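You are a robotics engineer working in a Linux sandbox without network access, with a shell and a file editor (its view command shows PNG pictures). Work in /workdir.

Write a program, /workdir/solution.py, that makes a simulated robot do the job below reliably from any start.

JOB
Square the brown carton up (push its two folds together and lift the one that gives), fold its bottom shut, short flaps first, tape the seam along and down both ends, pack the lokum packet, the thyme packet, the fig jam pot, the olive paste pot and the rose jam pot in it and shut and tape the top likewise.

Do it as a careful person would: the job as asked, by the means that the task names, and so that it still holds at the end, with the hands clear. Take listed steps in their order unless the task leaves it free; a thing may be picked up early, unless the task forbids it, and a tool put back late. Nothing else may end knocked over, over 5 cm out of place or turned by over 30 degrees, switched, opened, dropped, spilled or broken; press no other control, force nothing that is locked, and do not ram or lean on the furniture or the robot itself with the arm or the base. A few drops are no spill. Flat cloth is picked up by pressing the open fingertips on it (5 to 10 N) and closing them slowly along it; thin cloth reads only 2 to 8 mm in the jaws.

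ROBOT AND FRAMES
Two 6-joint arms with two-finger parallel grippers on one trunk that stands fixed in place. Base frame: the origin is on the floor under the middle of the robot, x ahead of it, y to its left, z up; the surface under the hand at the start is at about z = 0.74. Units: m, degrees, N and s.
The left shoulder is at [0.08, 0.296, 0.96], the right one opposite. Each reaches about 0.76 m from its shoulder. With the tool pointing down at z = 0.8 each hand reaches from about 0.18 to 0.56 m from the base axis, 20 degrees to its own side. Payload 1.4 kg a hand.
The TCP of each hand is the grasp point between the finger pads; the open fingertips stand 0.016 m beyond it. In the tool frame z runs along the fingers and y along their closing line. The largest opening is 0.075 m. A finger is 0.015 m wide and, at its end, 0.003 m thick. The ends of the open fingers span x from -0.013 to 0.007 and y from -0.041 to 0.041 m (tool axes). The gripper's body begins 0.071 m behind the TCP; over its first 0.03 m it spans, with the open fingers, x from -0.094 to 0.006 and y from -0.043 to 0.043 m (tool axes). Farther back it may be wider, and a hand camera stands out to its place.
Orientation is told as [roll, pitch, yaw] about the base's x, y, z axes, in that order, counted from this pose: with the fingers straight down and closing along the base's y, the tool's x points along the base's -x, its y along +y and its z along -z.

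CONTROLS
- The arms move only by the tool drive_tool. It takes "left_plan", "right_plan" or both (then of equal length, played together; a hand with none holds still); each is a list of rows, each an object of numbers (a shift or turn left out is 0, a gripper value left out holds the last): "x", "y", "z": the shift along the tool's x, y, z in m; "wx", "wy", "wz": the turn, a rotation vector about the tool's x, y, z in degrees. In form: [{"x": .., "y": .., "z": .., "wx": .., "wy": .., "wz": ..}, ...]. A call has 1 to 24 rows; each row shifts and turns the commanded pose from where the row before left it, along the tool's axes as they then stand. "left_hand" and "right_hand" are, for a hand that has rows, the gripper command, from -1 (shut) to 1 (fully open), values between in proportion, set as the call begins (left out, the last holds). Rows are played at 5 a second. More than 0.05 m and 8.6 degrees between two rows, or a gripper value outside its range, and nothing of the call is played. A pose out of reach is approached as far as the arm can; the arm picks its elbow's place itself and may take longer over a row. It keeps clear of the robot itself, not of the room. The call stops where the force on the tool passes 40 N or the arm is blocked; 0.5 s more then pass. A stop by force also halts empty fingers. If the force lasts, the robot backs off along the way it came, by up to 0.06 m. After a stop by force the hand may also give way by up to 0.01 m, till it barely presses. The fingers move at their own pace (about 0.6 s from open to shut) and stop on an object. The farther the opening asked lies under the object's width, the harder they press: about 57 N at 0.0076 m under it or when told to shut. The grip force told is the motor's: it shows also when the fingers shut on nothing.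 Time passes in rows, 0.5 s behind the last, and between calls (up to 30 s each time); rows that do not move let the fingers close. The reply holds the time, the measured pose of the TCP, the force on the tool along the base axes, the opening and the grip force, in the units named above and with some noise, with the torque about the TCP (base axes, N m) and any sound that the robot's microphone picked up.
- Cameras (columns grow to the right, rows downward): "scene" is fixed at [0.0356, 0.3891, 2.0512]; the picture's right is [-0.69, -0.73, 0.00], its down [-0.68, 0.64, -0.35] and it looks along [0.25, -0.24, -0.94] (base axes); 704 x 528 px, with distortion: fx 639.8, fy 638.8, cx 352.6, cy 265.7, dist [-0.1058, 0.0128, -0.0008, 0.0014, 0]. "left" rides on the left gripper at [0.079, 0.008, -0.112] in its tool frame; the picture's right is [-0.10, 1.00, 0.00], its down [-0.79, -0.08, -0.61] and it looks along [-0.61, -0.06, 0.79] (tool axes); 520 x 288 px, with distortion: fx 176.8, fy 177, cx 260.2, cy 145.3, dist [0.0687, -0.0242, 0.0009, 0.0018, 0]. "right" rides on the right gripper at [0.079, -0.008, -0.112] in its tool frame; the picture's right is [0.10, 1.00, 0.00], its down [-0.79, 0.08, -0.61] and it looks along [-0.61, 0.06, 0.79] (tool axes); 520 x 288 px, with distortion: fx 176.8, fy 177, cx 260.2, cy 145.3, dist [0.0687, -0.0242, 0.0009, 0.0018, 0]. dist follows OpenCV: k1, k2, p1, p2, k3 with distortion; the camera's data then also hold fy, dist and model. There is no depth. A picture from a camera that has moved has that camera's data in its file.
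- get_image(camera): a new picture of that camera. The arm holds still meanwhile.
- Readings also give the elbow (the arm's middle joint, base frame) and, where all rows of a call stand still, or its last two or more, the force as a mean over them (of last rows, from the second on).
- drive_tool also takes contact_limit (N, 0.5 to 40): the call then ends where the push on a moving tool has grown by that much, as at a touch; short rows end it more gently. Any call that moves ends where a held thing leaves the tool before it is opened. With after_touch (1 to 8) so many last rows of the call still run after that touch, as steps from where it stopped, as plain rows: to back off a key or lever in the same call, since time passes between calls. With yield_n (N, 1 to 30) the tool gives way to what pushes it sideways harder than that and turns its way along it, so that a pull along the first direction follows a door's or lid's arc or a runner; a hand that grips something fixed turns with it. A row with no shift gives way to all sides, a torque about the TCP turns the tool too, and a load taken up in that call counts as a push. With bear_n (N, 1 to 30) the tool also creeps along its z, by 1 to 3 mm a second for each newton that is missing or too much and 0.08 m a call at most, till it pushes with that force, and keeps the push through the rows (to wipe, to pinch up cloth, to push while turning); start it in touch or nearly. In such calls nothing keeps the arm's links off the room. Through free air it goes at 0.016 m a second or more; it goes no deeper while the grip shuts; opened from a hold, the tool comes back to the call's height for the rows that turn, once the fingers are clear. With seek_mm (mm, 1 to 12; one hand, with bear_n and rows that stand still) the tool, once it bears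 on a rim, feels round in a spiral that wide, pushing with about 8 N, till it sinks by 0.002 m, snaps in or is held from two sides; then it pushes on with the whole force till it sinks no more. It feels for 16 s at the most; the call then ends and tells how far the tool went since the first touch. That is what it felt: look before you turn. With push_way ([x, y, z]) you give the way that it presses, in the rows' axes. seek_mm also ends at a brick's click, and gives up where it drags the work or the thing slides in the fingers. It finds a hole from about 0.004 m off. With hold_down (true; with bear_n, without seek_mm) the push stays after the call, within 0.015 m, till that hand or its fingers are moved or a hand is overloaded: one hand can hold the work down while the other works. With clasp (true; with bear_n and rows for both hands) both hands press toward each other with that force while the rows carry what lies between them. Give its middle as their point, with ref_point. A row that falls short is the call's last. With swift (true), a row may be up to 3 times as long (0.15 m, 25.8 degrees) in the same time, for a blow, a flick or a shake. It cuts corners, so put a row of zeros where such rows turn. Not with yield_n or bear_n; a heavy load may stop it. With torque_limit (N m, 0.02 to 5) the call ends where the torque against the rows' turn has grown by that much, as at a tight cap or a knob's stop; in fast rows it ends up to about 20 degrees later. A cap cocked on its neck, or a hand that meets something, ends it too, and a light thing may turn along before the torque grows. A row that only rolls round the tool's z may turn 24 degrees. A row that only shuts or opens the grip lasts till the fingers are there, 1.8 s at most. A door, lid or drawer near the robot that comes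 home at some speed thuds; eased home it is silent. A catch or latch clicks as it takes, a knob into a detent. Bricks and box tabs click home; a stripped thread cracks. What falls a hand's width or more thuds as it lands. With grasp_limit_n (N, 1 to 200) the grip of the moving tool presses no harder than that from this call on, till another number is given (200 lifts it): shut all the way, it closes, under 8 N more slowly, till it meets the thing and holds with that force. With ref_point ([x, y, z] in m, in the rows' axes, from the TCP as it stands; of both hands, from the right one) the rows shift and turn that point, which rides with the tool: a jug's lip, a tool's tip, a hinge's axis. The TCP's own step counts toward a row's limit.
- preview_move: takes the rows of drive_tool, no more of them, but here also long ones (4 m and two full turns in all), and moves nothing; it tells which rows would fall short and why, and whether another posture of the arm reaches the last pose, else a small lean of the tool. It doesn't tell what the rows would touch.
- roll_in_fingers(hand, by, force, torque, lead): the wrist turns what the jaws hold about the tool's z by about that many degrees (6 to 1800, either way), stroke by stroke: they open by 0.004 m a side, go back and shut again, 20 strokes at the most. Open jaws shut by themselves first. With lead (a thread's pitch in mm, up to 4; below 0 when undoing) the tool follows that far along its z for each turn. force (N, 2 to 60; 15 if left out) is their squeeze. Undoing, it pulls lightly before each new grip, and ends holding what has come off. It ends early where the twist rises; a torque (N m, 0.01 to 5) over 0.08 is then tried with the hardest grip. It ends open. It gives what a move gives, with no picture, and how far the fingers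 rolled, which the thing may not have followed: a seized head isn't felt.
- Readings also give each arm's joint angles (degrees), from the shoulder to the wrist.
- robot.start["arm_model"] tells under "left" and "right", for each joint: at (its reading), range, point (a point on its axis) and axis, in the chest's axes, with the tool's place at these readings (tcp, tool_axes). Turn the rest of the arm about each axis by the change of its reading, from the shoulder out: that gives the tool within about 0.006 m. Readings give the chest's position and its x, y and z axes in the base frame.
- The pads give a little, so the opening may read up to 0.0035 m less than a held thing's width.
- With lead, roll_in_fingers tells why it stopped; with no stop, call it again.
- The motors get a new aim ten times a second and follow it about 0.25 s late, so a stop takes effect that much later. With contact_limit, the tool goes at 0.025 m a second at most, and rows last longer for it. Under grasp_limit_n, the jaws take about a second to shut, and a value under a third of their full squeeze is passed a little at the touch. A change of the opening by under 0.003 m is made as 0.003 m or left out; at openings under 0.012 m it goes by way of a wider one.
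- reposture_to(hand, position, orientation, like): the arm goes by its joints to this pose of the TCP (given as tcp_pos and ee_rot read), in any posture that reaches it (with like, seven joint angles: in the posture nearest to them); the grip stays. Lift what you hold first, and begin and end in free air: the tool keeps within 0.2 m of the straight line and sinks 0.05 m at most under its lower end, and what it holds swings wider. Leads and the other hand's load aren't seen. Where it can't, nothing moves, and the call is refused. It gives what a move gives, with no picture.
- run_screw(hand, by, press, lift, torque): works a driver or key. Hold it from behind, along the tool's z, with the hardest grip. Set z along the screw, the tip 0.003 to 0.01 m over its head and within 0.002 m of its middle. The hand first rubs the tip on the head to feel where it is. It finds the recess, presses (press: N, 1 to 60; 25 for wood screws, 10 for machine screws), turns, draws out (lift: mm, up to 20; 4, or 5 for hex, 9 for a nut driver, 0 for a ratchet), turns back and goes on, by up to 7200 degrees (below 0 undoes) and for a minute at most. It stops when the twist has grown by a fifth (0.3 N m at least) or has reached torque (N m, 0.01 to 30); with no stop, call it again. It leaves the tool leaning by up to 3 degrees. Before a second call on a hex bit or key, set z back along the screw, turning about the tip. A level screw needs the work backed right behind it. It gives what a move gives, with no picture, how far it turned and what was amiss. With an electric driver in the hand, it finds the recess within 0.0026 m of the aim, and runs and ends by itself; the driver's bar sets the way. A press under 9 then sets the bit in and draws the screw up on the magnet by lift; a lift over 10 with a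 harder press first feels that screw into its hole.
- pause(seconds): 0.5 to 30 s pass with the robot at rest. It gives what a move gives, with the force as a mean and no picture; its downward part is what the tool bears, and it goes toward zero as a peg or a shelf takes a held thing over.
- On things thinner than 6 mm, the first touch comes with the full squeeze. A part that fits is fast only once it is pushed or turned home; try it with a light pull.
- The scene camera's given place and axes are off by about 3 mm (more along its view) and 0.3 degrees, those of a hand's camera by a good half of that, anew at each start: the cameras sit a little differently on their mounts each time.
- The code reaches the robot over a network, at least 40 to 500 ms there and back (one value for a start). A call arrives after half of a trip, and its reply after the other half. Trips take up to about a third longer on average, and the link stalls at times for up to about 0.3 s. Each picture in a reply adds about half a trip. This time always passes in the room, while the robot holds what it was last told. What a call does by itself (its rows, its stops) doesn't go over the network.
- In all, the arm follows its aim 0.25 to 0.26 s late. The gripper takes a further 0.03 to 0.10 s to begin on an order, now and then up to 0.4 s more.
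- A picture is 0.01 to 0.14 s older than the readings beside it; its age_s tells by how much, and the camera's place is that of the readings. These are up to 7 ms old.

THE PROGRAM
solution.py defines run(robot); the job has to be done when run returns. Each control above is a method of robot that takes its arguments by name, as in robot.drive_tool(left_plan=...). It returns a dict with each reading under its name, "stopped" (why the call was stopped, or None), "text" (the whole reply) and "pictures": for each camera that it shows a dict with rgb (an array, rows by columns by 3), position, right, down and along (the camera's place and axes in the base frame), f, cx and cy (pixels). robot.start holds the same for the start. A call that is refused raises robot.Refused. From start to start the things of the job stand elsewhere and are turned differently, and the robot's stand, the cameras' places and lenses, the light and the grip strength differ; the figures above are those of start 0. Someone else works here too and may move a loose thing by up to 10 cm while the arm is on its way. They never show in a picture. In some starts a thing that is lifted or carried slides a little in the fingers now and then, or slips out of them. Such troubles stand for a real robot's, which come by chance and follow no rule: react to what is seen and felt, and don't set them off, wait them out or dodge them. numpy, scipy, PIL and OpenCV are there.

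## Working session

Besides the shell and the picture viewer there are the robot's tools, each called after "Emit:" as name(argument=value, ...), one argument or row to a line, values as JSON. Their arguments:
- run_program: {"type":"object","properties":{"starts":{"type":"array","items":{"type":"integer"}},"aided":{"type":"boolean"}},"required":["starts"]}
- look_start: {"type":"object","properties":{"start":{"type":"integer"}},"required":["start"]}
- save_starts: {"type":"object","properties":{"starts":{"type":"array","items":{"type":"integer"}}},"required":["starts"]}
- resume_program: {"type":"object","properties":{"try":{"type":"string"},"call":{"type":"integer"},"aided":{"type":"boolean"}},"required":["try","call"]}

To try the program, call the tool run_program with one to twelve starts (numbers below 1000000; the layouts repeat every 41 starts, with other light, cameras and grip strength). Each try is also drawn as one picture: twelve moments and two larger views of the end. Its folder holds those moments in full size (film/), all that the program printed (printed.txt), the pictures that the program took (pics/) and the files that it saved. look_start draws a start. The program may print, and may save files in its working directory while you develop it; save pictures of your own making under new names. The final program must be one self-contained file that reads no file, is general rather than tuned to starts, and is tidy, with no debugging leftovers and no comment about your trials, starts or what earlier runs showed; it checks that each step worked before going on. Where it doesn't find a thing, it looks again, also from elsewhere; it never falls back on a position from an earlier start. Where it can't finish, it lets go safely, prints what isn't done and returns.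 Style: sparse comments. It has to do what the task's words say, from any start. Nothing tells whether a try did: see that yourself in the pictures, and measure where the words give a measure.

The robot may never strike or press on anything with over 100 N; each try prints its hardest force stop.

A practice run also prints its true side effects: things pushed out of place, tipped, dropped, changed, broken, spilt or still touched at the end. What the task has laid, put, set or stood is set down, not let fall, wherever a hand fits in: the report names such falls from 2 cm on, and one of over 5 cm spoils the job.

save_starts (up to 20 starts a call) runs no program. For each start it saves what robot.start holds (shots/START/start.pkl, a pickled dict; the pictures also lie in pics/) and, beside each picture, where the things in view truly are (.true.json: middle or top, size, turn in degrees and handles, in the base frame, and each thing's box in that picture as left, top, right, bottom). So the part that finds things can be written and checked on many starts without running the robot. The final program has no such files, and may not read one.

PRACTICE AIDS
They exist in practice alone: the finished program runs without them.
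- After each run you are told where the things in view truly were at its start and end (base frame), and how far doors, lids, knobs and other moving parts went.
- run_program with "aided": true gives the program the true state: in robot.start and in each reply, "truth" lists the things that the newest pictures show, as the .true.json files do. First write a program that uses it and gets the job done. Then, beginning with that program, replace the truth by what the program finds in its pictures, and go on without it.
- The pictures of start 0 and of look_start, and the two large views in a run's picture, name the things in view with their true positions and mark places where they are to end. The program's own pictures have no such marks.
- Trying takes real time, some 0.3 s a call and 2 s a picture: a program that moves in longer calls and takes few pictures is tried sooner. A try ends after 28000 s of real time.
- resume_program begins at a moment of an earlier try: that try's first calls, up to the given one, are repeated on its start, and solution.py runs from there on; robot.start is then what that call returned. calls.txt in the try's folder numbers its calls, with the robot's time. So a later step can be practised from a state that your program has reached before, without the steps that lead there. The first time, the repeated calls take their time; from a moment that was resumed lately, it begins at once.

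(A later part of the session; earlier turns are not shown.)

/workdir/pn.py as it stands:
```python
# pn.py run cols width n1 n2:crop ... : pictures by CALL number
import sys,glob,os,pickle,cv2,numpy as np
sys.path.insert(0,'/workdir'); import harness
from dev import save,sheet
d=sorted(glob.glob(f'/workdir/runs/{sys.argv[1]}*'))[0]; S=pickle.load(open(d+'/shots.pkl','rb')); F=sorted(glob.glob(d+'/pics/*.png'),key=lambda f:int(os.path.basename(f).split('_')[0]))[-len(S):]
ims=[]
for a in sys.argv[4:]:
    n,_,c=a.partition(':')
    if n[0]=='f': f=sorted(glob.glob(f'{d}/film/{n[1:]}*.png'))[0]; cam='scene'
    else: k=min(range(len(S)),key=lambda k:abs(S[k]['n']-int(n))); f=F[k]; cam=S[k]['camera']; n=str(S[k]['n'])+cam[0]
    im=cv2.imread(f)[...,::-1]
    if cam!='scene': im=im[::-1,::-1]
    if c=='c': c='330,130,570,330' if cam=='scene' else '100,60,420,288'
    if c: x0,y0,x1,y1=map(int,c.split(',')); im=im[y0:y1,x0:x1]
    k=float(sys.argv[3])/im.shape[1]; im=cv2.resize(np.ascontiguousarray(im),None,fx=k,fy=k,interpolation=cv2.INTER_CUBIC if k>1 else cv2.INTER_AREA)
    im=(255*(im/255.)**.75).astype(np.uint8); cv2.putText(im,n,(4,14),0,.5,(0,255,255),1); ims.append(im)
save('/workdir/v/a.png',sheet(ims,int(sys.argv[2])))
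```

```bash
cd /workdir && cat sight.py && cat harness.py | head -120
```

```text
from plan import *

# ---------------------------------------------------------------- pictures

CORNERS = np.array([[a, b, c] for a in (-1, 1) for b in (-1, 1) for c in (-1, 1)], float)


def tones(rgb):
    """Brightness, redness and yellowness."""
    r, g, b = np.moveaxis(np.log(rgb + np.float32(3)), -1, 0)
    return np.stack([(r + g + b) / 3, r - b, g - (r + b) / 2], -1)


def over(x, level, soft):
    return np.clip(0.5 + (x - level) / (2 * soft), 0, 1)


def under(x, level, soft):
    return 1 - over(x, level, soft)


def card_colour(light, red, yellow):
    doubt = np.maximum(over(red, 0.4, 0.1), under(light, -1.1, 0.2))
    return 0.5 * doubt + (1 - doubt) * over(red, -0.2, 0.06) * over(yellow, 0.035, 0.025) * under(yellow, 0.22, 0.04)


# Each takes brightness, redness and yellowness, counted from those of the table.
COLOURS = {
    'card': card_colour,
    'wood': lambda light, red, yellow: over(red, -0.3, 0.06) * under(red, 0.22, 0.06) * under(abs(yellow), 0.04, 0.02),
    'pale': lambda light, red, yellow: over(light, 0.3, 0.15) * under(red, -0.2, 0.06) * under(abs(yellow - 0.04), 0.08, 0.03),
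    'white': lambda light, red, yellow: over(light, 0.66, 0.12) * under(red, -0.35, 0.05) * under(abs(yellow - 0.015), 0.04, 0.02),
    'purple': lambda light, red, yellow: under(yellow, -0.22, 0.12) * under(red, -0.25, 0.15),
    'yellow': lambda light, red, yellow: over(yellow - 0.3 * red, 0.15, 0.04) * over(red, 0.1, 0.2),
    'green': lambda light, red, yellow: over(yellow, 0.17, 0.08) * under(red - yellow, -0.5, 0.1),
    'amber': lambda light, red, yellow: over(yellow, 0.11, 0.04) * under(yellow - 0.3 * red, 0.15, 0.03) * over(red, 0.02, 0.1),
    'warm': lambda light, red, yellow: over(red, 0.19, 0.08),
    'pink': lambda light, red, yellow: under(yellow, -0.14, 0.06) * over(red, -0.3, 0.1),
    'fig': lambda light, red, yellow: over(red, 0.19, 0.08) * under(yellow, 0.09, 0.03),
    'olive': lambda light, red, yellow: over(yellow, 0.17, 0.06) * under(red - yellow, -0.15, 0.06),
    'red': lambda light, red, yellow: under(yellow, -0.18, 0.1) * over(red, 0.1, 0.15),
}
LABELLED = ('purple', 'yellow', 'green')


def lookup(image, uv, outside=0):
    flat = np.float32(uv).reshape(-1, uv.shape[-2], 2)
    out = cv2.remap(image, flat, None, cv2.INTER_LINEAR, borderValue=[outside] * 4)
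    return out.reshape(uv.shape[:-1] + image.shape[2:])


class View:
    """A picture with its camera's true pose; `free` is 0 where the robot hides the room."""

    def __init__(self, camera, picture, pose, balls, wood):
        self.camera, self.pose, self.rgb, self.wood = camera, pose, picture['rgb'], wood
        self.f = V(picture['f'], picture.get('fy', picture['f']))
        self.centre = V(picture['cx'], picture['cy'])
        self.lens = np.array(picture.get('dist', np.zeros(5)), float)
        self.matrix = np.array([[self.f[0], 0, self.centre[0]], [0, self.f[1], self.centre[1]], [0, 0, 1]])
        self.tone = tones(cv2.GaussianBlur(self.rgb.astype(np.float32), (0, 0), 0.7))
        robot = np.zeros(self.rgb.shape[:2], np.uint8)
        for ball in balls:
            ray = ball[:3] - pose.p
            if np.linalg.norm(ray) > 1.5 * ball[3] + 0.012 and ray @ pose.R[:, 2] > 0.02:
                across = axes(ray, x=V(0.36, 0.48, 0.8))[:, :2] * (1.15 * ball[3] + 0.006 + 0.012 * np.linalg.norm(ray))
                rim = self.project(ball[:3] + np.array([across @ V(cosd(a), sind(a)) for a in range(0, 360, 30)]), True)
                cv2.fillConvexPoly(robot, np.int32(rim), 1)
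        grey = ndi.binary_opening(cv2.GaussianBlur(self.tone[..., 1], (0, 0), 1) < 0.3) | (self.tone[..., 0] < 2.6)
        self.free = np.float32(~ndi.binary_dilation((robot > 0) & grey, iterations=3))
        self.free[[0, 1, -2, -1]] = self.free[:, [0, 1, -2, -1]] = 0
        self.kept = {}

    def project(self, points, clamp=False):
        local = (points - self.pose.p) @ self.pose.R
        xy = local[..., :2] / np.maximum(local[..., 2:], 1e-3)
        r2 = (xy ** 2).sum(-1, keepdims=True)
        k1, k2, p1, p2, k3 = self.lens
        near = np.minimum(r2, 3.0)
        bent = xy * (1 + near * (k1 + near * (k2 + near * k3)))
        bent = bent + (r2 < 3) * (2 * xy * (xy @ V(p2, p1))[..., None] + near * V(p2, p1))
        uv = np.clip(bent * self.f + self.centre, -4000, 4000)
        return uv if clamp else np.where(local[..., 2:] > 0.02, uv, -99)

    def rays(self, uv):
        flat = cv2.undistortPointsIter(np.float64(uv).reshape(-1, 1, 2), self.matrix, self.lens, None, None, (3, 30, 1e-9))
        local = np.column_stack([flat.reshape(-1, 2), np.ones(len(flat))])
        return local / np.linalg.norm(local, axis=1, keepdims=True)

    def vote(self, kind):
        """From -1 to 1: whether each pixel has that colour. Against a tuple of colours only wood and card count."""
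        if kind not in self.kept and isinstance(kind, tuple):
            self.kept[kind] = np.max([*map(self.vote, kind), -np.maximum(self.vote('wood'), self.vote('card')).clip(0)], 0)
        elif kind not in self.kept:
            tone = self.tone - self.wood[self.camera]
            if kind in ('card', 'wood'):
                tone[..., 2] = cv2.GaussianBlur(tone[..., 2], (0, 0), 1.2)
            vote = np.float32(COLOURS[kind](*np.moveaxis(tone, -1, 0)) * 2 - 1) * self.free
            if kind in LABELLED:
                for blob in cv2.findContours(np.uint8(vote > 0.3), cv2.RETR_EXTERNAL, cv2.CHAIN_APPROX_SIMPLE)[0]:
                    if len(blob) > 6:
                        cv2.fillConvexPoly(vote, cv2.convexHull(blob), 1)
            self.kept[kind] = vote
        return self.kept[kind]

    def slopes(self):
        if 'slopes' not in self.kept:
            grain = V(0.02, 0.025, 0.02) + V(0.3, 0.6, 0.6) * np.exp(-self.tone[..., :1])
            self.kept['slopes'] = [np.float32(cv2.Sobel(self.tone, -1, *d, scale=1 / 8) / grain) for d in ((1, 0), (0, 1))]
        return self.kept['slopes']

    def contrast(self, uv, normal, offsets):
        """How strong an edge of that normal is, at each offset from each place: 0 to 1."""
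        along = normal[:, ::-1] * V(-1, 1)
        grid = (uv[:, None, None] + offsets[:, None, None] * normal[:, None, None]
                + np.linspace(-3.5, 3.5, 5)[:, None] * along[:, None, None]).reshape(len(uv), -1, 2)
        across, down = (lookup(s, grid).reshape(len(uv), -1, 5, 3).mean(2) for s in self.slopes())
        power = ((across * normal[:, :1, None] + down * normal[:, 1:, None]) ** 2).sum(-1)
        aside = ((across * along[:, :1, None] + down * along[:, 1:, None]) ** 2).sum(-1)
        free = lookup(self.free, uv[:, None] + offsets[:, None] * normal[:, None])
        return np.sqrt(power) * free * power / (power + 3 * aside + 1e-6)


# ---------------------------------------------------------------- fitting models of boxes to edges

class Boxes:
    def __init__(self, boxes):
        boxes = list(boxes)
        self.p = np.array([pose.p for pose, _ in boxes])
        self.R = np.array([pose.R for pose, _ in boxes])
        self.half = np.array([half for _, half in boxes])

    def place(self, index, local):
        return self.p[index] + np.einsum('nij,nj->ni', self.R[index], local * self.half[index])

    def corners(self):
        return self.p[:, None] + np.einsum('bij,bcj->bci', self.R, CORNERS * self.half[:, None])

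    def hide(self, eye, points):
        start = np.einsum('bi,bij->bj', eye - self.p, self.R)
        way = np.einsum('ni,bij->nbj', points - eye, self.R) + 1e-12
        reach = np.abs((self.half - 0.0003) / way)
        enter, leave = (-start / way - reach).max(2), (-start / way + reach).min(2)
        return ((enter < leave) & (enter < 0.998) & (leave > 0)).any(1)

    def contours(self, eye, step=0.009):
        """Points on the contours: the box, the place in it and the edge's direction in it."""
        facing = np.einsum('bi,bij->bj', eye - self.p, self.R) / self.half
        found = []
        for b, half in enumerate(self.half):
            for axis in np.flatnonzero(half > step / 2):
                i, j = (axis + 1) % 3, (axis + 2) % 3
                count = int(2 * half[axis] / step)
                for s, t in ((-1, -1), (-1, 1), (1, -1), (1, 1)):
                    if (s * facing[b, i] > 1) != (t * facing[b, j] > 1):
                        part = np.zeros((count, 7))
                        part[:, [0, 1 + i, 1 + j, 4 + axis]] = b, s, t, 1
                        part[:, 1 + axis] = (2 * np.arange(count) + 1) / count - 1
                        found.append(part)
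        return np.vstack(found)

    def outline(self, view):
        """The points on the contours that the view shows, with their pixels and normals there."""
        found = self.contours(view.pose.p)
        index, local = found[:, 0].astype(int), found[:, 1:4]
        points = self.place(index, local)
        uv = view.project(points)
        along = view.project(points + 0.002 * np.einsum('nij,nj->ni', self.R[index], found[:, 4:])) - uv
        size = np.linalg.norm(along, axis=1)
        keep = (lookup(view.free, uv[None])[0] > 0.99) & (size > 0.2) & (size < 20)
        keep[keep] = ~self.hide(view.pose.p, points[keep])
        return index[keep], local[keep], uv[keep], along[keep, ::-1] * V(-1, 1) / size[keep, None]


class Drum(Boxes):
    """The cylinder in one box."""

    def contours(self, eye):
        x, y, z = (eye - self.p[0]) @ self.R[0] / self.half[0]
        rims = [[0, cosd(a), sind(a), end, -sind(a), cosd(a), 0] for a, end in product(range(0, 360, 15), (-1, 1))
                if (x * cosd(a) + y * sind(a) > 1) != (end * z > 1)]
        sides = heading((x, y)) + V(-1, 1) * np.degrees(np.arccos(1 / np.hypot(x, y))) if np.hypot(x, y) > 1 else []
        return np.array(rims + [[0, cosd(a), sind(a), t, 0, 0, 1] for a in sides for t in np.linspace(-0.7, 0.7, 5)])

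    def hide(self, eye, points):
        return np.zeros(len(points), bool)


def edge_terms(view, model, blur):
    """Contour points, how each one's shift shows in the picture, how far off an edge is seen, and the trust in that."""
    index, local, uv, normal = model.outline(view)
    if len(uv) < 5:
        return None
    pixels = max(0.8, blur * view.f[0] / np.linalg.norm(model.p.mean(0) - view.pose.p))
    offsets = np.arange(-2.5 * pixels - 1.5, 2.5 * pixels + 1.6, 0.5)
    strength = view.contrast(uv, normal, offsets)
    before, here, after = strength[:, :-2], strength[:, 1:-1], strength[:, 2:]
    peak = (here > before) & (here >= after)
    place = offsets[1:-1] + 0.25 * (before - after) / np.minimum(before + after - 2 * here, -1e-6) * peak
    weight = peak * here ** 2.5 / (here ** 2 + 1) * np.exp(-0.5 * (place / pixels) ** 2)
    total = weight.sum(1)
    trust = total / (total + 0.3)
    scale = np.sqrt(trust) / (2 * pixels)
    points = model.place(index, local)
    slope = np.column_stack([((view.project(points + 1e-4 * e) - uv) * normal).sum(1) / 1e-4 for e in np.eye(3)])
    return index, local, slope * scale[:, None], (weight * place).sum(1) / (total + 1e-9) * scale, trust


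def trusts(views, model, blur):
    """For each point of the contours in sight, how surely an edge lies there."""
    return np.array([trust for view in views if (terms := edge_terms(view, model, blur)) for trust in terms[4]])


def fit_edges(views, build, x, spread, blurs=(0.005, 0.004, 0.003, 0.002, 0.0015, 0.001, 0.001), shape=Boxes):
    """Refines the parameters x of the boxes build(x)."""
    prior, x = np.array(x, float), np.array(x, float)
    for blur in blurs:
        model = shape(build(x))
        nudged = [shape(build(x + 0.01 * step)) for step in np.diag(spread)]
        H, pull = np.eye(len(x)), (prior - x) / spread
        for index, local, slope, offset, _ in filter(None, (edge_terms(view, model, blur) for view in views)):
            points = model.place(index, local)
            J = 100 * np.column_stack([((other.place(index, local) - points) * slope).sum(1) for other in nudged])
            H, pull = H + J.T @ J, pull + J.T @ offset
        x += spread * np.linalg.solve(H, pull) * (1.4 if blur > 0.001 else 1)
    return x


# ---------------------------------------------------------------- fitting coloured shapes

def ring(centre, radius, *heights):
    a = np.arange(0, 360, 20)
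    return np.vstack([np.column_stack([radius * cosd(a), radius * sind(a), 0 * a + z]) for z in heights]) + centre


def overlap(views, parts):
    """The votes inside the parts' outlines, and the pixels seen there. A part is a colour and its convex lumps."""
    votes = seen = 0
    for view in views:
        ordered = sorted(parts, key=lambda part: -np.linalg.norm(np.mean(part[1], axis=(0, 1)) - view.pose.p))
        hulls = [(k, uv) for k, (_, lumps) in enumerate(ordered, 1) for uv in view.project(np.array(lumps)) if (uv != -99).all()]
        if not hulls:
            continue
        corners = np.vstack([uv for _, uv in hulls])
        low, high = np.int32(np.maximum(corners.min(0), 0)), np.int32(np.minimum(corners.max(0) + 2, view.free.shape[::-1]))
        if (high > low).all():
            mask, window = np.zeros((high - low)[::-1], np.uint8), np.s_[low[1]:high[1], low[0]:high[0]]
            for k, uv in hulls:
                cv2.fillConvexPoly(mask, cv2.convexHull(np.int32(16 * (uv - low))), k, shift=4)
            votes += sum(cv2.sumElems(view.vote(kind)[window] * (mask == k))[0] for k, (kind, _) in enumerate(ordered, 1))
            seen += cv2.sumElems(view.free[window] * (mask > 0))[0]
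    return votes, seen


def climb(score, x, step, halvings=4):
    x, step = np.array(x, float), np.array(step, float)
    best = score(x)
    for _ in range(halvings + 1):
        for _ in range(15):
            before = best
            for move in np.vstack([np.diag(step), -np.diag(step)]):
                while (new := score(x + move)) > best:
                    x, best = x + move, new
            if best == before:
                break
        step = step / 2
    return x, best


CELL = 0.004
GRID = np.stack(np.meshgrid(np.arange(0.05, 1.05, CELL), np.arange(-0.95, 0.85, CELL), [0.0], indexing='ij'), -1)[:, :, 0]


def chart(views, kind, height, screen=None, where=None):
    """The votes for a colour over the table, as seen at that height, and where it is asked for, past a screen of boxes."""
    points = GRID + (TABLE + height) * Z
    votes, weights = 0, 1e-4
    for view in views:
        uv, way = view.project(points), view.pose.p - points
        far = np.linalg.norm(way, axis=-1)
        weight = (np.maximum(way[..., 2], 0) / far) ** 2 * np.minimum(view.f[0] / far / 500, 1) ** 2
        if screen:
            weight[where] *= ~screen.hide(view.pose.p, points[where])
        votes, weights = votes + weight * lookup(view.vote(kind), uv), weights + weight * lookup(view.free, uv)
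    return np.float32(votes / (weights + 0.01))


def search(layers, yaws, allowed=1):
    """Where flat patterns fit their charts best. A layer is a chart and a function from x, y to weights; allowed tells how likely each place is."""
    x, y = np.meshgrid(*[np.arange(-62, 63) * CELL] * 2, indexing='ij')
    best = (-np.inf,)
    for yaw in yaws:
        total = 0
        for votes, pattern in layers:
            kernel = np.float32(pattern(x * cosd(yaw) + y * sind(yaw), y * cosd(yaw) - x * sind(yaw)))
            total = total + cv2.filter2D(votes, -1, kernel / np.abs(kernel).sum(), borderType=cv2.BORDER_CONSTANT)
        total = np.where(allowed, allowed * total / len(layers), -2)
        cell = np.unravel_index(total.argmax(), total.shape)
        best = max(best, (total[cell], *GRID[cell][:2], yaw))
    return V(*best[1:]), best[0]


def patch(x, y, half_x, half_y, rim=0.0):
    """1 inside a rectangle, and as much in all below 0 on a rim round it."""
    inside = (abs(x) < half_x) & (abs(y) < half_y)
    around = (abs(x) < half_x + rim) & (abs(y) < half_y + rim) & ~inside
    return inside / inside.sum() - around / max(around.sum(), 1)


def spot(x, y, radius, rim):
    inside, around = np.hypot(x, y) < radius, abs(np.hypot(x, y) - radius - rim / 2) < rim / 2
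    return inside / inside.sum() - around / around.sum()
import sys, resource, pickle, glob, time, traceback, re, os
from steps import *
np.set_printoptions(precision=3,suppress=True,linewidth=200)
class Tap:
    """counts calls, logs stops and sounds, keeps the truth"""
    def __init__(s,r): s.r=r; s.n=0; s.start=r.start; s.Refused=r.Refused; s.truth={}; s.t=0; s.note(r.start)
    def note(s,out):
        s.t=out.get('time',s.t)
        for t in out.get('truth',[]): s.truth[t['name']]=dict(t,n=s.n)
    def __getattr__(s,k):
        if k.startswith('__'): raise AttributeError(k)
        f=getattr(s.r,k)
        def g(**a):
            try: out=f(**a)
            except s.Refused as e: log('REFUSED',k,str(e)[:200]); raise
            s.n+=1; s.note(out)
            if s.__dict__.get('job') and k=='drive_tool':
                for h in s.job.taken: log('  w',h[0],out[h+'_gripper_width'],out[h+'_grip_force'],mm(out[h+'_tcp_pos']),len(a.get(h+'_plan',[])))
            if out.get('stopped'): log('  STOP',out['stopped'][:130])
            ex=[l for l in out.get('text','').split('\n') if l and not l.startswith(('time','left_','right_','chest','left joints','right joints','truth','stopped','stops so','picture','scene','left:','right:'))]
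            if ex and k!='get_image': log('  TXT',' | '.join(ex)[:200],*([sys.modules['devjob'].cmd_gap(s.job)] if 'other arm' in ex[0] and s.__dict__.get('job') else []))
            return out
        return g
TAP=[None]
def log(*a):
    with open('log.txt','a') as f: print(f'#{TAP[0].n}',*a,file=f)
def mm(v): return np.round(np.asarray(v)*1000).astype(int).tolist()
def xyw(x): return None if x is None else '(%.0f %.0f %.1f)'%tuple(np.asarray(x)*V(1000,1000,1))
SHOTS=[]; SEES=[]; VIEWS=[]
_view=Eyes.view
def view(self,camera,picture=None):
    v=_view(self,camera,picture); tap=TAP[0]
    if tap:
        if len(VIEWS)<40: VIEWS.append(v)
        v.n=tap.n; SHOTS.append(dict(n=tap.n,camera=camera,pose=v.pose,joints=v.joints,wood=dict(self.wood),f=v.f,centre=v.centre,lens=v.lens,
            balls=np.vstack([arm_balls(a,a.joints,hand_balls(a.width)) for a in self.rig.arms.values()]),truth={k:t for k,t in tap.truth.items() if t['n']==tap.n}))
    return v
Eyes.view=view
def load_views(run,ns=None):
    d=sorted(glob.glob(f'/workdir/runs/{run}*'))[0]; out=[]
    S=pickle.load(open(d+'/shots.pkl','rb')); F=sorted(glob.glob(d+'/pics/*.png'),key=lambda f:int(os.path.basename(f).split('_')[0]))[-len(S):]
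    for s,f in zip(S,F):
        assert s['camera'] in f,(s['n'],f)
        if ns is not None and s['n'] not in ns: continue
        rgb=cv2.imread(f)[...,::-1].copy()
        v=View(s['camera'],dict(rgb=rgb,f=s['f'][0],fy=s['f'][1],cx=s['centre'][0],cy=s['centre'][1],dist=s['lens']),s['pose'],s['balls'],s['wood']); v.joints,v.n,v.truth=s['joints'],s['n'],s['truth']; out.append(v)
    return out
def checkpoint(job,name):
    tap=job.robot; job.robot=job.rig.robot=None; reply,job.rig.reply=job.rig.reply,None; lk,job.lookouts=job.lookouts,None
    pickle.dump((job,tap.n,tap.truth),open(f'state_{name}.pkl','wb')); job.robot=job.rig.robot=tap; job.rig.reply=reply; job.lookouts=lk
    log(f'== {name} t={tap.t:.0f} cpu={time.process_time():.0f} real={time.time()-T0:.0f} rss={resource.getrusage(0).ru_maxrss//1024}')
def restore(run,name):
    return pickle.load(open(sorted(glob.glob(f'/workdir/runs/{run}*'))[0]+f'/state_{name}.pkl','rb'))
T0=time.time()
def begin(robot,cls,resume=None):
    tap=TAP[0]=Tap(robot)
    if not resume: return cls(tap)
    job,tap.n,tap.truth=restore(*resume); job.__class__=cls; job.robot=job.rig.robot=tap; job.rig.reply=robot.start
    job.lookouts={hand:lookouts(hand,job.eyes.mounts[hand]) for hand in SIDE}
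    return job
def finish(): pickle.dump(SHOTS,open('shots.pkl','wb')); pickle.dump(SEES,open('sees.pkl','wb'))
def guarded(f):
    try: f()
    except Exception as e: log('EXC',traceback.format_exc()[-900:]); print('EXC',repr(e)[:100])
    finish()
```

```bash
cd /workdir && grep -n -E 'carton|tape|trouble|see|look' runs/087_start62/log.txt | cut -c1-220 | tail -40; python pn.py 087_start62 2 700 412 413
```

```text
23:#125 see spin_flat l(412 -99 -4.7) 2 err [7, 2] [-0. -0.]  
25:#138 see spin_flat l(429 -93 0.5) 2 err [5, 3] [-0. -0.]  
26:#145 see pin l(429 -93 0.5) 2 err [7, 2] [-0. -0.]  
28:#158 see open_flat l(436 -94 -2.7) 2 err [7, 2] [-0. -1.]  
29:#165 see pin l(436 -94 -2.7) 2 err [6, 2] [-0.  0.]  
31:#182 see open_flat l(444 -57 -4.1) 61 err [6, 1] [-0.  0.]  
32:#189 see stand_up l(444 -57 -4.1) 61 err [7, 2] [-1.  0.]  
34:#203 see stand_up o(402 -79 -0.6) 53 -0,-1,1,-0 err [6, 3] [-0. -1.]  
36:#208 see take_flap o(402 -79 -0.6) 53 -0,-1,1,-0 err [6, 3] [-1. -0.]  
37:#218 see fold_bottom_shorts o(393 -162 0.3) 56 -2,-1,1,-0 err [5, 4] [-1. -1.]  
43:#231 see fold_short o(402 -131 -0.4) 87 -3,98,1,-0 err [6, 2] [-0.  1.]  
44:#235 see take_flap o(402 -131 -0.4) 87 -3,98,1,-0 err [7, 3] [ 0. -1.]  
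52:#256 see fold_short o(406 -130 -0.2) 87 -4,82,1,84 err [6, 5] [-1.  0.]  
54:#264 see take_flap o(406 -130 -0.2) 87 -1,82,1,84 err [6, 3] [ 0. -0.]  
56:#276 see shift o(417 -86 54.3) 87 -1,82,1,84 err [4, 3] [-1.  0.]  
57:#281 see fold_back_flap o(417 -86 54.3) 87 -1,82,1,84 err [3, 3] [-1.  2.]  
58:#289 see bend_long o(418 -86 54.1) 87 -2,96,1,96 err [4, 3] [-0.  0.]  
60:#299 see check_flap o(417 -87 53.2) 87 -2,97,26,97 err [4, 2] [-0. -0.]  
61:#303 see fold_back_flap o(417 -87 53.1) 87 -2,98,26,98 err [5, 4] [-1.  1.]  
69:#319 see check_flap o(416 -90 53.4) 87 -2,98,53,97 err [4, 3] [-0.  0.]  
70:#322 see bend_long o(416 -90 53.4) 87 -2,98,53,97 err [3, 2] [-0. -0.]  
72:#332 see check_flap o(420 -88 53.5) 87 45,90,53,89 err [2, 3] [-0.  1.]  
74:#335 loc tape  (452 -601 16.0) err (0 8 -0.4)  
78:#349 see hold_flaps o(420 -88 53.5) 87 45,90,53,89 err [3, 3] [-1.  1.]  
80:#352 see hold_flaps o(421 -88 53.6) 87 89,90,90,90 err [4, 4] [-2.  1.]  
169:#416 RETRY the tape does not lie right tape:487 o(431 -100 55.7) 87 90,90,90,90 []
172:#431 see take_flap o(431 -100 55.8) 87 90,90,90,90 err [3, 3] [-1.  0.] BAD o(434 -96 54.5) 88 50,88,90,92 
174:#440 see take_flap o(431 -100 55.8) 87 90,90,90,90 err [3, 3] [-1.  1.] BAD o(434 -97 54.7) 88 45,88,90,92 
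176:#449 see take_flap o(431 -100 55.8) 87 90,90,90,90 err [3, 3] [-1.  0.] BAD o(434 -97 54.7) 87 41,88,90,92 
178:#457 RETRY the front flap is not to be taken tape:474/shift:186/take_flap:155 o(431 -100 55.8) 87 90,90,90,90 []
181:#472 see take_flap o(431 -100 55.8) 87 90,90,90,90 err [4, 3] [-1. -0.] BAD o(435 -97 54.6) 87 51,88,90,92 
183:#481 see take_flap o(431 -100 55.8) 87 90,90,90,90 err [3, 2] [-1. -1.] BAD o(434 -98 55.1) 86 45,88,90,92 
185:#490 see take_flap o(431 -100 55.8) 87 90,90,90,90 err [4, 2] [-1. -2.] BAD o(435 -98 55.0) 86 41,88,90,92 
187:#498 RETRY the front flap is not to be taken tape:474/shift:186/take_flap:155 o(431 -100 55.8) 87 90,90,90,90 []
190:#513 see take_flap o(431 -100 55.8) 87 90,90,90,90 err [3, 3] [-1.  1.] BAD o(434 -96 54.7) 88 51,88,90,92 
192:#522 see take_flap o(431 -100 55.8) 87 90,90,90,90 err [3, 2] [-1. -1.] BAD o(434 -98 55.3) 86 48,88,90,92 
194:#531 see take_flap o(431 -100 55.8) 87 90,90,90,90 err [3, 2] [-1. -1.] BAD o(434 -97 54.8) 86 45,88,90,92 
196:#539 RETRY the front flap is not to be taken tape:474/shift:186/take_flap:155 o(431 -100 55.8) 87 90,90,90,90 []
199:  File "/workdir/steps.py", line 474, in tape
219:    raise Trouble(trouble) from trouble
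```

```bash
cd /workdir && grep -n -A48 '^def fit_carton' room.py; grep -n -A22 '^def find_carton' room.py; grep -n -A16 '^def tape_patches' room.py; grep -n -A18 '^def tape_contrast' room.py; sed -n 150,171p runs/087_start62/log.txt | cut -c1-200
```

```text
202:def find_carton(views, guesses, loose=()):
203-    """The guess that the views bear out best, fitted to them, or None. The angles named as loose may be far off."""
204-    fits = []
205-    for guess in guesses:
206-        walls = [wall for wall in WALLS if wall in loose and guess.stance in ('open', 'sealed')]
207-        for start in (guess, guess.but(**dict.fromkeys(walls, 0)))[:1 + bool(walls)]:
208-            found = fit_place(views, start, loose)
209-            found = fit_flaps(views, found, walls) if walls else found
210-            fits.append((likeness(views, found) - 2 * abs(found.state - guess.state)[4:].sum(), found))
211-    found = max(fits, key=lambda fit: fit[0])[1]
212-    edges = trusts(views, Boxes(found.plates()), 0.0015)
213-    return found if len(edges) > 60 and edges.mean() > 0.47 and silhouette(views, found)[0] > 0 else None
214-
215-
216-def tape_patches(carton, part):
217-    """Where the tape belongs on the top or on an end wall: frames with x across the tape and z out of the card."""
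218-    if part == 'top':
219-        return [carton.frame @ Pose((0, y, carton.rim + CARD)) for y in (-0.07, 0, 0.07)]
220-    return [carton.hinge(part) @ Pose((-CARD, 0, -0.022), axes(-X, x=Y))]
221-
222-
223-def tape_contrast(view, patch):
224-    """How much a strip as wide as the tape stands out from the card beside it, or -1 if it is not seen."""
216:def tape_patches(carton, part):
217-    """Where the tape belongs on the top or on an end wall: frames with x across the tape and z out of the card."""
218-    if part == 'top':
219-        return [carton.frame @ Pose((0, y, carton.rim + CARD)) for y in (-0.07, 0, 0.07)]
220-    return [carton.hinge(part) @ Pose((-CARD, 0, -0.022), axes(-X, x=Y))]
221-
222-
223-def tape_contrast(view, patch):
224-    """How much a strip as wide as the tape stands out from the card beside it, or -1 if it is not seen."""
225-    xs = np.arange(-0.056, 0.057, 0.004)
226-    uv = view.project(patch @ np.array([[[x, y, 0] for x in xs] for y in np.linspace(-0.011, 0.011, 7)]))
227-    tone, free = lookup(view.tone, uv).mean(0) * V(0.5, 1, 1), lookup(view.free, uv).mean(0) > 0.8
228-    best = -1
229-    if unit(view.pose.p - patch.p) @ patch.R[:, 2] > 0.25:
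230-        for shift in np.arange(-0.016, 0.017, 0.004):
231-            strip, sides = abs(xs - shift) < 0.018, [abs(xs - shift - side) < 0.006 for side in (-0.034, 0.034)]
232-            steps = [np.linalg.norm(np.median(tone[strip], 0) - tone[side].mean(0)) for side in sides if free[side].all()]
223:def tape_contrast(view, patch):
224-    """How much a strip as wide as the tape stands out from the card beside it, or -1 if it is not seen."""
225-    xs = np.arange(-0.056, 0.057, 0.004)
226-    uv = view.project(patch @ np.array([[[x, y, 0] for x in xs] for y in np.linspace(-0.011, 0.011, 7)]))
227-    tone, free = lookup(view.tone, uv).mean(0) * V(0.5, 1, 1), lookup(view.free, uv).mean(0) > 0.8
228-    best = -1
229-    if unit(view.pose.p - patch.p) @ patch.R[:, 2] > 0.25:
230-        for shift in np.arange(-0.016, 0.017, 0.004):
231-            strip, sides = abs(xs - shift) < 0.018, [abs(xs - shift - side) < 0.006 for side in (-0.034, 0.034)]
232-            steps = [np.linalg.norm(np.median(tone[strip], 0) - tone[side].mean(0)) for side in sides if free[side].all()]
233-            if steps and free[strip].all():
234-                best = max(best, min(steps))
235-    return best
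#391 roll [113, 119] [1, 105, 121] [-14, 10] [-6.  -2.5] 0
#393 note gun down roller [1, 105, 121] off [-7, 6, -7] o(426 -93 54.7) 87 90,90,90,90
#394   w r 0.0218 54.8 [268, 69, 1022] 6
#394 roll [105, 119] [7, 104, 124] [-14, 7] [-4.  0.] 0
#395   w r 0.0218 55.0 [300, 46, 1051] 7
#395   TXT heard: snap
#395 roll [105, 119] [8, 108, 128] [-13, 2] [-4.  0.] 0
#396   w r 0.0218 54.8 [304, 42, 1050] 0
#397   w r 0.0218 55.0 [232, 82, 1011] 10
#398   w r 0.0218 54.8 [232, 82, 1011] 0
#399   w r 0.0218 55.2 [232, 82, 1011] 0
#400   w r 0.0218 55.0 [231, 82, 1010] 0
#401   w r 0.0218 54.7 [237, 66, 1114] 8
#402   w r 0.0218 54.6 [503, -72, 1110] 17
#403   w r 0.0218 54.9 [589, -516, 1099] 17
#404   w r 0.0218 55.1 [410, -634, 856] 16
#405   w r 0.0218 55.3 [410, -636, 788] 4
#406   w r 0.0218 54.6 [410, -636, 776] 2
#413 over o(434 -97 55.1) 87 58,90,59,90 true o(431 -100 55.7) 87 90,90,90,90
#416 RETRY the tape does not lie right tape:487 o(431 -100 55.7) 87 90,90,90,90 []
#425 over o(435 -97 55.3) 87 58,88,90,92 true o(431 -100 55.7) 87 90,90,90,90
#426 recovered
```

View /workdir/v/a.png

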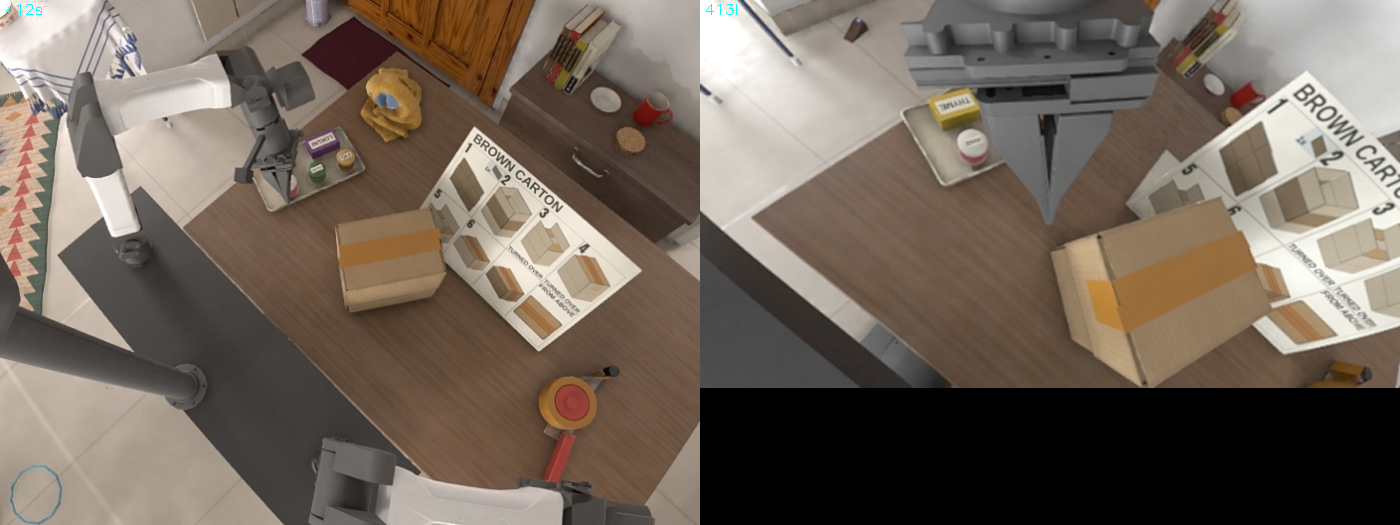

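```bash
cd /workdir && sed -n 148,201p room.py; cat t/p1.py | head -50; sed -n 1,200p devjob.py | cut -c1-230 | head -150
```

```text
    starts = [x + rz(x[2]) @ V(u, v, 0) for u, v in ((0, 0), (0.018, 0), (-0.018, 0), (0, 0.012), (0, -0.012))]
    return max((fit_edges(views, plate, start, V(0.01, 0.01, 4)) for start in starts), key=worth)


def find_thing(views, name, allowed):
    return find_good(views, name, allowed) if name in GOODS else (find_tray if name == 'tray' else find_gun)(views, allowed)


def refine(views, carton, blurs=(0.005, 0.004, 0.003, 0.002, 0.0015, 0.001)):
    spread = V(0.008, 0.008, 4, 3, *[6 if carton.stance in ('open', 'sealed') and abs(angle - 90) > 3 else 1e-3 for angle in carton.state[4:]])
    return Carton(carton.stance, fit_edges(views, lambda x: Carton(carton.stance, x).plates(), carton.state, spread, blurs))


def silhouette(views, carton, grown=0):
    return V(*overlap(views, [('card', Boxes((pose, half + grown) for pose, half in carton.plates()).corners())]))


def likeness(views, carton, wall=None):
    """How well the carton explains the views, in pixels; with a wall, only its flap's edges count."""
    model, total = Boxes(carton.plates()), silhouette(views, carton)[0]
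    for index, local, _, _, trust in filter(None, (edge_terms(view, model, 0.0015) for view in views)):
        counts = (index == 3 * WALLS.index(wall) + 1) & (local[:, 2] > -0.7) if wall else 0.5
        total += 80 * ((trust - 0.55) * counts).sum()
    return total


def fit_flaps(views, carton, walls):
    """Tries these flaps at all angles, on the carton as each view by itself shows it."""
    own = [refine([view], carton, (0.002, 0.0015, 0.001)) for view in views]
    for wall in walls:
        def worth(angle):
            return sum(likeness([view], one.but(**{wall: angle}), wall) for view, one in zip(views, own)) - 2 * abs(angle - carton.flaps[wall])

        angle = max(range(-6, 91, 4) if wall in ('front', 'back') else range(-48, 109, 4), key=worth)
        carton, own = carton.but(**{wall: angle}), [one.but(**{wall: angle}) for one in own]
    return refine(views, carton, (0.002, 0.0015, 0.001))


def fit_place(views, carton, loose):
    def outline(x):
        return 3 * np.linalg.norm((x - carton.state[:4]) * V(1000, 1000, 2, 2)) - silhouette(views, carton.but(x[:3], x[3]))[0]

    def from_start(x):
        simplex = x + np.vstack([0 * x, np.diag((0.02, 0.02, 8, -12 * ('angle' in loose)))])
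        x = minimize(outline, x, method='Nelder-Mead', options={'initial_simplex': simplex, 'maxfev': 90, 'fatol': 15, 'xatol': 2}).x
        return refine(views, carton.but(x[:3], x[3]))

    found = [refine(views, carton), from_start(carton.state[:4])]
    if np.linalg.norm((found[1].place - carton.place) / V(0.012, 0.012, 5)) > 1:
        starts = [carton.state[:4] + V(x, y, yaw, 0) for x, y, yaw in product(*[np.linspace(-0.1, 0.1, 9)] * 2, (0, -20, 20))]
        found += map(from_start, sorted(starts, key=outline)[:4])
    return max(found, key=partial(likeness, views))


import sys; sys.path.insert(0,'/workdir'); sys.path.insert(0,'/workdir/t')
from p0 import *
import room, multiprocessing as mp
def cs(c): return f"{c.stance[0]}{xyw(c.place)} {c.angle:.0f}"+('' if c.stance=='lying' else ' '+','.join(f'{a:.0f}' for a in c.flaps.values()))
def cases(runs,flt=lambda s:True):
    return [(os.path.basename(d),s) for r in runs for d in sorted(glob.glob(f'/workdir/runs/{r}*')) if os.path.exists(d+'/sees.pkl') for s in pickle.load(open(d+'/sees.pkl','rb')) if s['true'] and flt(s)]
def isbad(c,t):
    d=c.state-t.state; f=abs(d[4:])*(np.minimum(c.state[4:],t.state[4:])<V(999,78,999,78))
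    return np.hypot(*d[:2])>.013 or abs(d[2])>4 or abs(d[3])>6 or (f>10).any()
def one(a):
    (run,s),mode=a; views=load_views(run,s['ns']); t=Carton(*s['true']); p=Carton(*s['pred']); rng=np.random.default_rng(s['ns'][0])
    if p.stance!=t.stance: return None
    if s['who'].endswith('tape') or 'turn_over' in s['who'] and p.stance=='open': s=dict(s,loose=()); p=p.but(front=90,back=90,near=90,far=90)
    if mode=='move':
        a=rng.uniform(0,360); p=p.but(p.place+V(cosd(a),sind(a),0)*rng.uniform(.04,.1)+V(0,0,rng.uniform(-20,20)))
    if mode=='flap':
        p=p.but(**{w:(0 if t.flaps[w]>35 else 52 if w in('front','back') else 88) for w in s['loose'] if w in WALLS})
    t0=time.process_time(); c=room.find_carton(views,[p]+[Carton(*o) for o in s.get('or_else',[])],s['loose'])
    if c: c.misfit=[np.mean([x for v in views if (e:=edge_terms(v,Boxes(c.plates()),.0015)) for x in e[4]])]
    return run,s,c,t,time.process_time()-t0,p
def evaluate(C,mode,show=14):
    cv2.setNumThreads(1)
    with mp.Pool(2) as P: R=[r for r in P.map(one,[(c,mode) for c in C],4) if r]
    B=[r for r in R if r[2] is None or isbad(r[2],r[3])]
    print(mode,len(B),'bad of',len(R),'cpu %.2f'%np.mean([r[4] for r in R]))
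    for run,s,c,t,_,p in B[:show]: print(' ',run[:3]+run[9:],s['ns'][-1],len(s['ns']),s['who'].split('/')[-1][:10],cs(t),'|',c and cs(c),c and np.round(c.misfit,2))
    G=np.array([r[2].misfit for r in R if r[2] and not isbad(r[2],r[3])]); print('  good',np.percentile(G,[0,2,10,50],axis=0).T.round(2).tolist())
    return R
if __name__=='__main__':
    C=cases(['069','072'])
    for mode in sys.argv[1:]:
        evaluate([c for c in C if mode!='flap' or set(c[1]['loose'])&set(WALLS)][::3 if mode=='move' else 1],mode)
from harness import *
import carton_old as O, inspect
def who(): return '/'.join(f.function for f in inspect.stack(0)[::-1] if f.filename.endswith(('steps.py','table.py')) and f.function[0]!='<')
def true_carton(job,pred,fresh=None):
    T={k[13:]:t for k,t in job.robot.truth.items() if k.startswith('brown carton') and (fresh is None or t['n']>=fresh)}
    c=job.old; pts={}
    for k,t in T.items():
        w=k.split()
        if not w: pts['front']=t['centre']
        elif w[-1]=='wall': pts[w[0]]=t['centre']; c.angle=180-t['now'] if w[0]=='back' else t['now']
        elif w[-1]=='flap': pts[w[0],w[1]]=t['centre']; c.flaps[w[0],w[1]]=t['now']
    if len(pts)<3: return None
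    P=O.Carton(Pose(),c.angle,c.flaps).plates(); A=np.array([P[k][0].p for k in pts]); B=np.array(list(pts.values()))
    R=Rotation.align_vectors(B-B.mean(0),A-A.mean(0))[0].as_matrix(); c.pose=Pose(B.mean(0)-R@A.mean(0),R); s=R[2,1]
    job.tilt=np.degrees(np.arccos(min(1,abs(s if abs(s)>.7 else R[2,2])))); job.high=c.pose.p[2]
    if abs(s)<.7 and abs(R[2,0])>.7:
        job.tilt=np.degrees(np.arccos(abs(R[2,0]))); return Carton('tipped',[*c.pose.p[:2],pred.place[2]+wrap(heading(R[:,1])-90-pred.place[2],180),c.angle,90,90,90,90])
    if abs(s)<.7: return Carton('lying',[*c.pose.p[:2],pred.place[2]+wrap(heading(R[:,1])-pred.place[2]),c.angle,0,0,0,0])
    end='top' if s>0 else 'bottom'
    new=Carton('sealed' if s>0 else 'open',[*c.pose.p[:2],pred.place[2]+wrap(heading(R[:,0])+90-pred.place[2],180),180-c.angle if s>0 else c.angle,0,0,0,0])
    P=c.plates(); return new.but(**{w:c.flaps[min(O.WALLS,key=lambda o:np.linalg.norm((P[o][0].p-new.hinge(w).p)[:2])),end] for w in WALLS})
def cs(c): return '-' if c is None else f"{c.stance[0]}{xyw(c.place)} {c.angle:.0f}"+('' if c.stance=='lying' else ' '+','.join(f'{a:.0f}' for a in c.flaps.values()))
def true_place(job,name):
    t=job.robot.truth.get({'tray':'cream gift tray','tape gun':'red tape gun'}.get(name,name))
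    return t and 'centre' in t and (V(*t['centre'][:2],t['yaw']),t['n'])
_choose=Worker.choose
def choose(s,hand,options,aims,width=0,space=None,**k):
    r=_choose(s,hand,options,aims,width,space,**k)
    if r is None and inspect.stack(0)[1].function=='approach':
        space=space or s.space(skip=['carton']); o=max(options,key=lambda o:s.margin(hand,aims(o),width,space)); out=[]
        for a in aims(o):
            c=space.clearance(s.balls(hand,pose_of(a),width)); c[FINGERTIPS]=9; out.append((round(s.arms[hand].room(pose_of(a))),mm(c.min()),int(c.argmin())))
        w=min(aims(o),key=lambda a:s.arms[hand].room(pose_of(a))); msg=f'choose {o} {out} {s.arms[hand].solve(pose_of(w)).round()}'; log(msg)
        if isinstance(s,Dry): print('  ',msg)
    return r
def cmd_gap(s):
    B={h:arm_balls(Arm(h),solve(h,a.sent)[0],hand_balls(a.width)) for h,a in s.arms.items()}
    L,R=B['left'],B['right']; d=np.linalg.norm(L[:,None,:3]-R[:,:3],axis=2)-L[:,None,3]-R[:,3]
    return (mm(d.min()),*map(int,np.unravel_index(d.argmin(),d.shape)))
Worker.choose=choose
SEED=0
class Dev(Job):
    crutch=False
    def __init__(s,robot):
        super().__init__(robot); s.old=O.Carton(Pose())
    def see(s,*cameras,loose=()):
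        pred=s.carton; n0=s.robot.n+1; views=s.views(*cameras); true=true_carton(s,pred,n0)
        found=find_carton(views,[pred,*s.or_else],loose); SEES.append(dict(ns=[v.n for v in views],pred=(pred.stance,pred.state),true=true and (true.stance,true.state),loose=loose,who=who(),or_else=[(c.stance,c.state) for c in s.o
        if found is None:
            log('see BAD none',who().split('/')[-1],cs(true),'pred',cs(pred))
            if not (s.crutch and true): raise Trouble('the carton is not as expected')
        s.carton,s.or_else=found or true,[]
        if true is None: return log('see',who().split('/')[-1],cs(s.carton),'no truth')
        d=s.carton.state-true.state; bad=np.hypot(*d[:2])>.012 or (abs(d[2:])*(np.minimum(s.carton.state,true.state)[2:]<V(999,999,999,78,999,78))>V(4,7,11,14,11,14)).any() or true.stance!=s.carton.stance
        log('see',who().split('/')[-1],cs(true),'err',mm(d[:2]),d[2:4].round(),'BAD '+cs(s.carton) if bad else '',f'tilt {s.tilt:.0f}' if s.tilt>3 else '')
        if bad and s.crutch:
            s.carton=true
    def look_over(s,*a):
        super().look_over(*a); log('over',cs(s.carton),'true',cs(true_carton(s,s.carton,s.robot.n-1)))
    spy=()
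    def move(s,hand,*aims,**k):
        r=super().move(hand,*aims,**k); f=inspect.stack(0)[1]
        if f.function in s.spy: s.views('scene'); log('spy',f.lineno,hand,cs(true_carton(s,s.carton,s.robot.n)),'tip',mm(s.carton.frame.inv()@s.arms[hand].tip))
        return r
    drops=()
    def take_good(s,name,*a):
        super().take_good(name,*a)
        if isinstance(s.drops,int) and s.drops: s.drops=tuple(np.random.default_rng(int(1e6*s.rear)).choice(['thy','lok','fig','ros','oli'],s.drops,False,[.14,.14,.24,.24,.24]))
        if name[:3] not in s.drops or name in s.__dict__.setdefault('dropped',[]): return
        s.dropped.append(name); rng=np.random.default_rng(int(1e4*s.front+1e6*s.rear)+len(s.dropped)+SEED); p0=s.left.aim.pose; space=s.space('left')
        for k in range(3000):
            p=p0.p+(V(*s.pack_spot[:2],0)-p0.p)*V(1,1,0)*rng.uniform(.0,.6)+V(*rng.normal(0,.02,2),rng.uniform(0,.08))
            a=rng.uniform(0,360); goal=Pose(p,turn(rng.uniform(45,100)*V(cosd(a),sind(a),0))@p0.R)
            if s.margin('left',[goal],.075,space)>12 and p[0]>s.front+.09: break
        s.travel('left',goal); log('DROP',name,mm(p)); s.left.carries=0; s.rig.jaws('left',.075); s.robot.pause(seconds=2); s.left.carries=1
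        raise Slipped('dropped on purpose')
    misslot=False
    def stow(s,name):
        k=int(1e6*s.rear)%3 if s.misslot and name[0]=='l' else 0; old=SLOTS[name]
        if k: SLOTS[name]=(.029,-.004); log('MISSLOT',k)
        try: super().stow(name)
        finally: SLOTS[name]=old
        if k==2: s.packed=()
        log('packed',mm(s.packed[-2:]))
    def recover(s):
        super().recover(); log('recovered')
    def approach(s,hand,options,*a,**k):
        r=super().approach(hand,options,*a,**k)
        if len(options)>1: log('opt',who().split('/')[-1],np.round(r,2).tolist())
        return r
    def locate(s,name,hand,*a,**k):
        super().locate(name,hand,*a,**k); t=true_place(s,name)
        if t:
            d=s.places[name]-t[0]; d[2]=0 if 'pot' in name else wrap(d[2],360 if 'gun' in name else 180); bad=np.hypot(*d[:2])>.015 or abs(d[2])>8
            log('loc',name[:5],xyw(t[0]),'err',xyw(d),'BAD' if bad else '','' if t[1]>=s.robot.n-1 else 'old')
            if bad and s.crutch and t[1]>=s.robot.n-1: s.places[name]=t[0]
        else: log('loc',name[:5],xyw(s.places[name]))
    def follow(s,speed=.04,drag=0,**ways):
        if not (len(s.held['right']) and 'right' in ways): return super().follow(speed,drag,**ways)
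        for a in ways['right']:
            super().follow(speed,drag,right=[a]); F=s.carton.frame.inv()
            log('roll',mm(F@a.pose@a.at)[1:],mm(F@s.right.pose@a.at),mm(F.R@s.bias['right'])[1:],(F.R@s.right.aim.force).round(1)[1:],s.rig.reply['text'].count('rip')-s.rig.reply['text'].count('grip'))
    def note(s,*w):
        if w[0]=='sweep':
            F=s.carton.frame.inv()
            return log('swp',w[1],*[f"{h[0]}{mm(F.R@(s.arms[h].tip-a.pose@TIP))}{(F.R@s.arms[h].aim.force).round().astype(int).tolist()}".replace(' ','') for h,a in w[2].items()],'gap',cmd_gap(s))
        if w[0]=='trouble':
            s.views('scene','left','right'); finish()
            return log('RETRY',w[1],'/'.join(f'{f.name}:{f.lineno}' for f in traceback.extract_tb(w[1].__traceback__)[1:]),s.carton and cs(true_carton(s,s.carton,s.robot.n-2)),[(k,mm(t['centre']),t.get('yaw'),t.get('tilt')) for k,
        if w[0] in ('chosen','carry'): return log(*w)
        if w[0] in ('lie','refit'):
            t=s.robot.truth.get(w[1],{}); c=V(*t.get('centre',(0,0,0))); tr=f"true {mm(c)} tilt {t.get('tilt')} yaw {t.get('yaw')} {'' if t.get('n',0)>=s.robot.n-2 else 'old'}"
            if w[0]=='refit': return log('refit',xyw(s.places[w[1]]-c*V(1,1,0)),tr)
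            return log('lie',w[1][:5],'spot',mm((w[2]-c)[:2]),w[3],xyw(w[4]-c*V(1,1,0)),np.round(w[5],2),tr)
        if w[0]=='tips':
            F=s.carton.frame.inv(); s.views('scene'); c=true_carton(s,s.carton,s.robot.n)
            return log('tips',w[1],*[f"{h[0]}{mm(F@a.pose@a.aim.at)}{(F.R@a.felt).round(1).tolist()}".replace(' ','') for h,a in s.arms.items()],cs(c)[:18],round(s.tilt),mm(s.high-TABLE))
        w=[round(1000*float(x),1) if isinstance(x,float) else x for x in w]
        if w[0] in('put','left'):
            s.views('left'); t=s.robot.truth.get(w[1]); w+=[mm(s.carton.frame.inv()@t['centre']),t.get('tilt'),'tip',mm(s.carton.frame.inv()@s.left.pose@HOLD)] if t and 'centre' in t else []
        elif w[0].startswith('gun'):
            s.views('scene','right'); t=s.robot.truth.get('red tape gun'); F=s.carton.frame.inv(); G=s.right.pose@TAPING_GRIP.inv()
            w+=['roller',mm(F@G@ROLLER),'off',t and mm(F.R@(t['centre']-G.p)),cs(true_carton(s,s.carton,s.robot.n-1))]
        elif w[0] in('crease','hanging'):
            s.views('scene'); w+=[cs(true_carton(s,s.carton,s.robot.n)),round(s.tilt)]
        log('note',*w)
class Dry(Job):
    def __init__(s,robot):
        super().__init__(robot)
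        for a in s.arms.values(): a.calibrate(np.r_[0,.5,0,3,0,-1,np.zeros(2),.008,np.zeros(8)]); a.restart()
    def see(s,*a,**k): pass
    def locate(s,*a,**k): pass
    def look_over(s,*a,**k): s.or_else=[]
    def pin(s): super().pin(); return True
STEPS=['look_round','clear_tray','square_up','fold_bottom_shorts','fold_longs','tape','turn_over','pack','fold_top_shorts','fold_longs','tape','put_back']
def play(robot,last=11,cls=Dev):
    resume,first=None,0
    if robot.start['time']>1:
        def gap(f):
            j=pickle.load(open(f,'rb'))[0]
            return max(abs(j.arms[h].q-np.delete(robot.start[h+'_joint angles'],2)).max() for h in SIDE)
        f=min(sorted(glob.glob('/workdir/runs/0[5-9]*/state_[0-9]*.pkl')+glob.glob('/workdir/runs/[1-9]*/state_[0-9]*.pkl'))[::-1][:150],key=gap); assert gap(f)<1.5,(f,gap(f))
        k=f.split('state_')[1][:-4]; resume,first=(f.split('/')[-2],k),int(k)+1
    job=begin(robot,cls,resume); job.or_else=[]; job.taken={}; job.lost={}; job.lies={}; job.failed=[]; job.tried=Pose()
    if resume: job.plan_spots()
    job.robot.job=job
    if resume: VIEWS[:]=[None]*40
    def go():
        for k in range(first,last+1):
            if k==7:
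```

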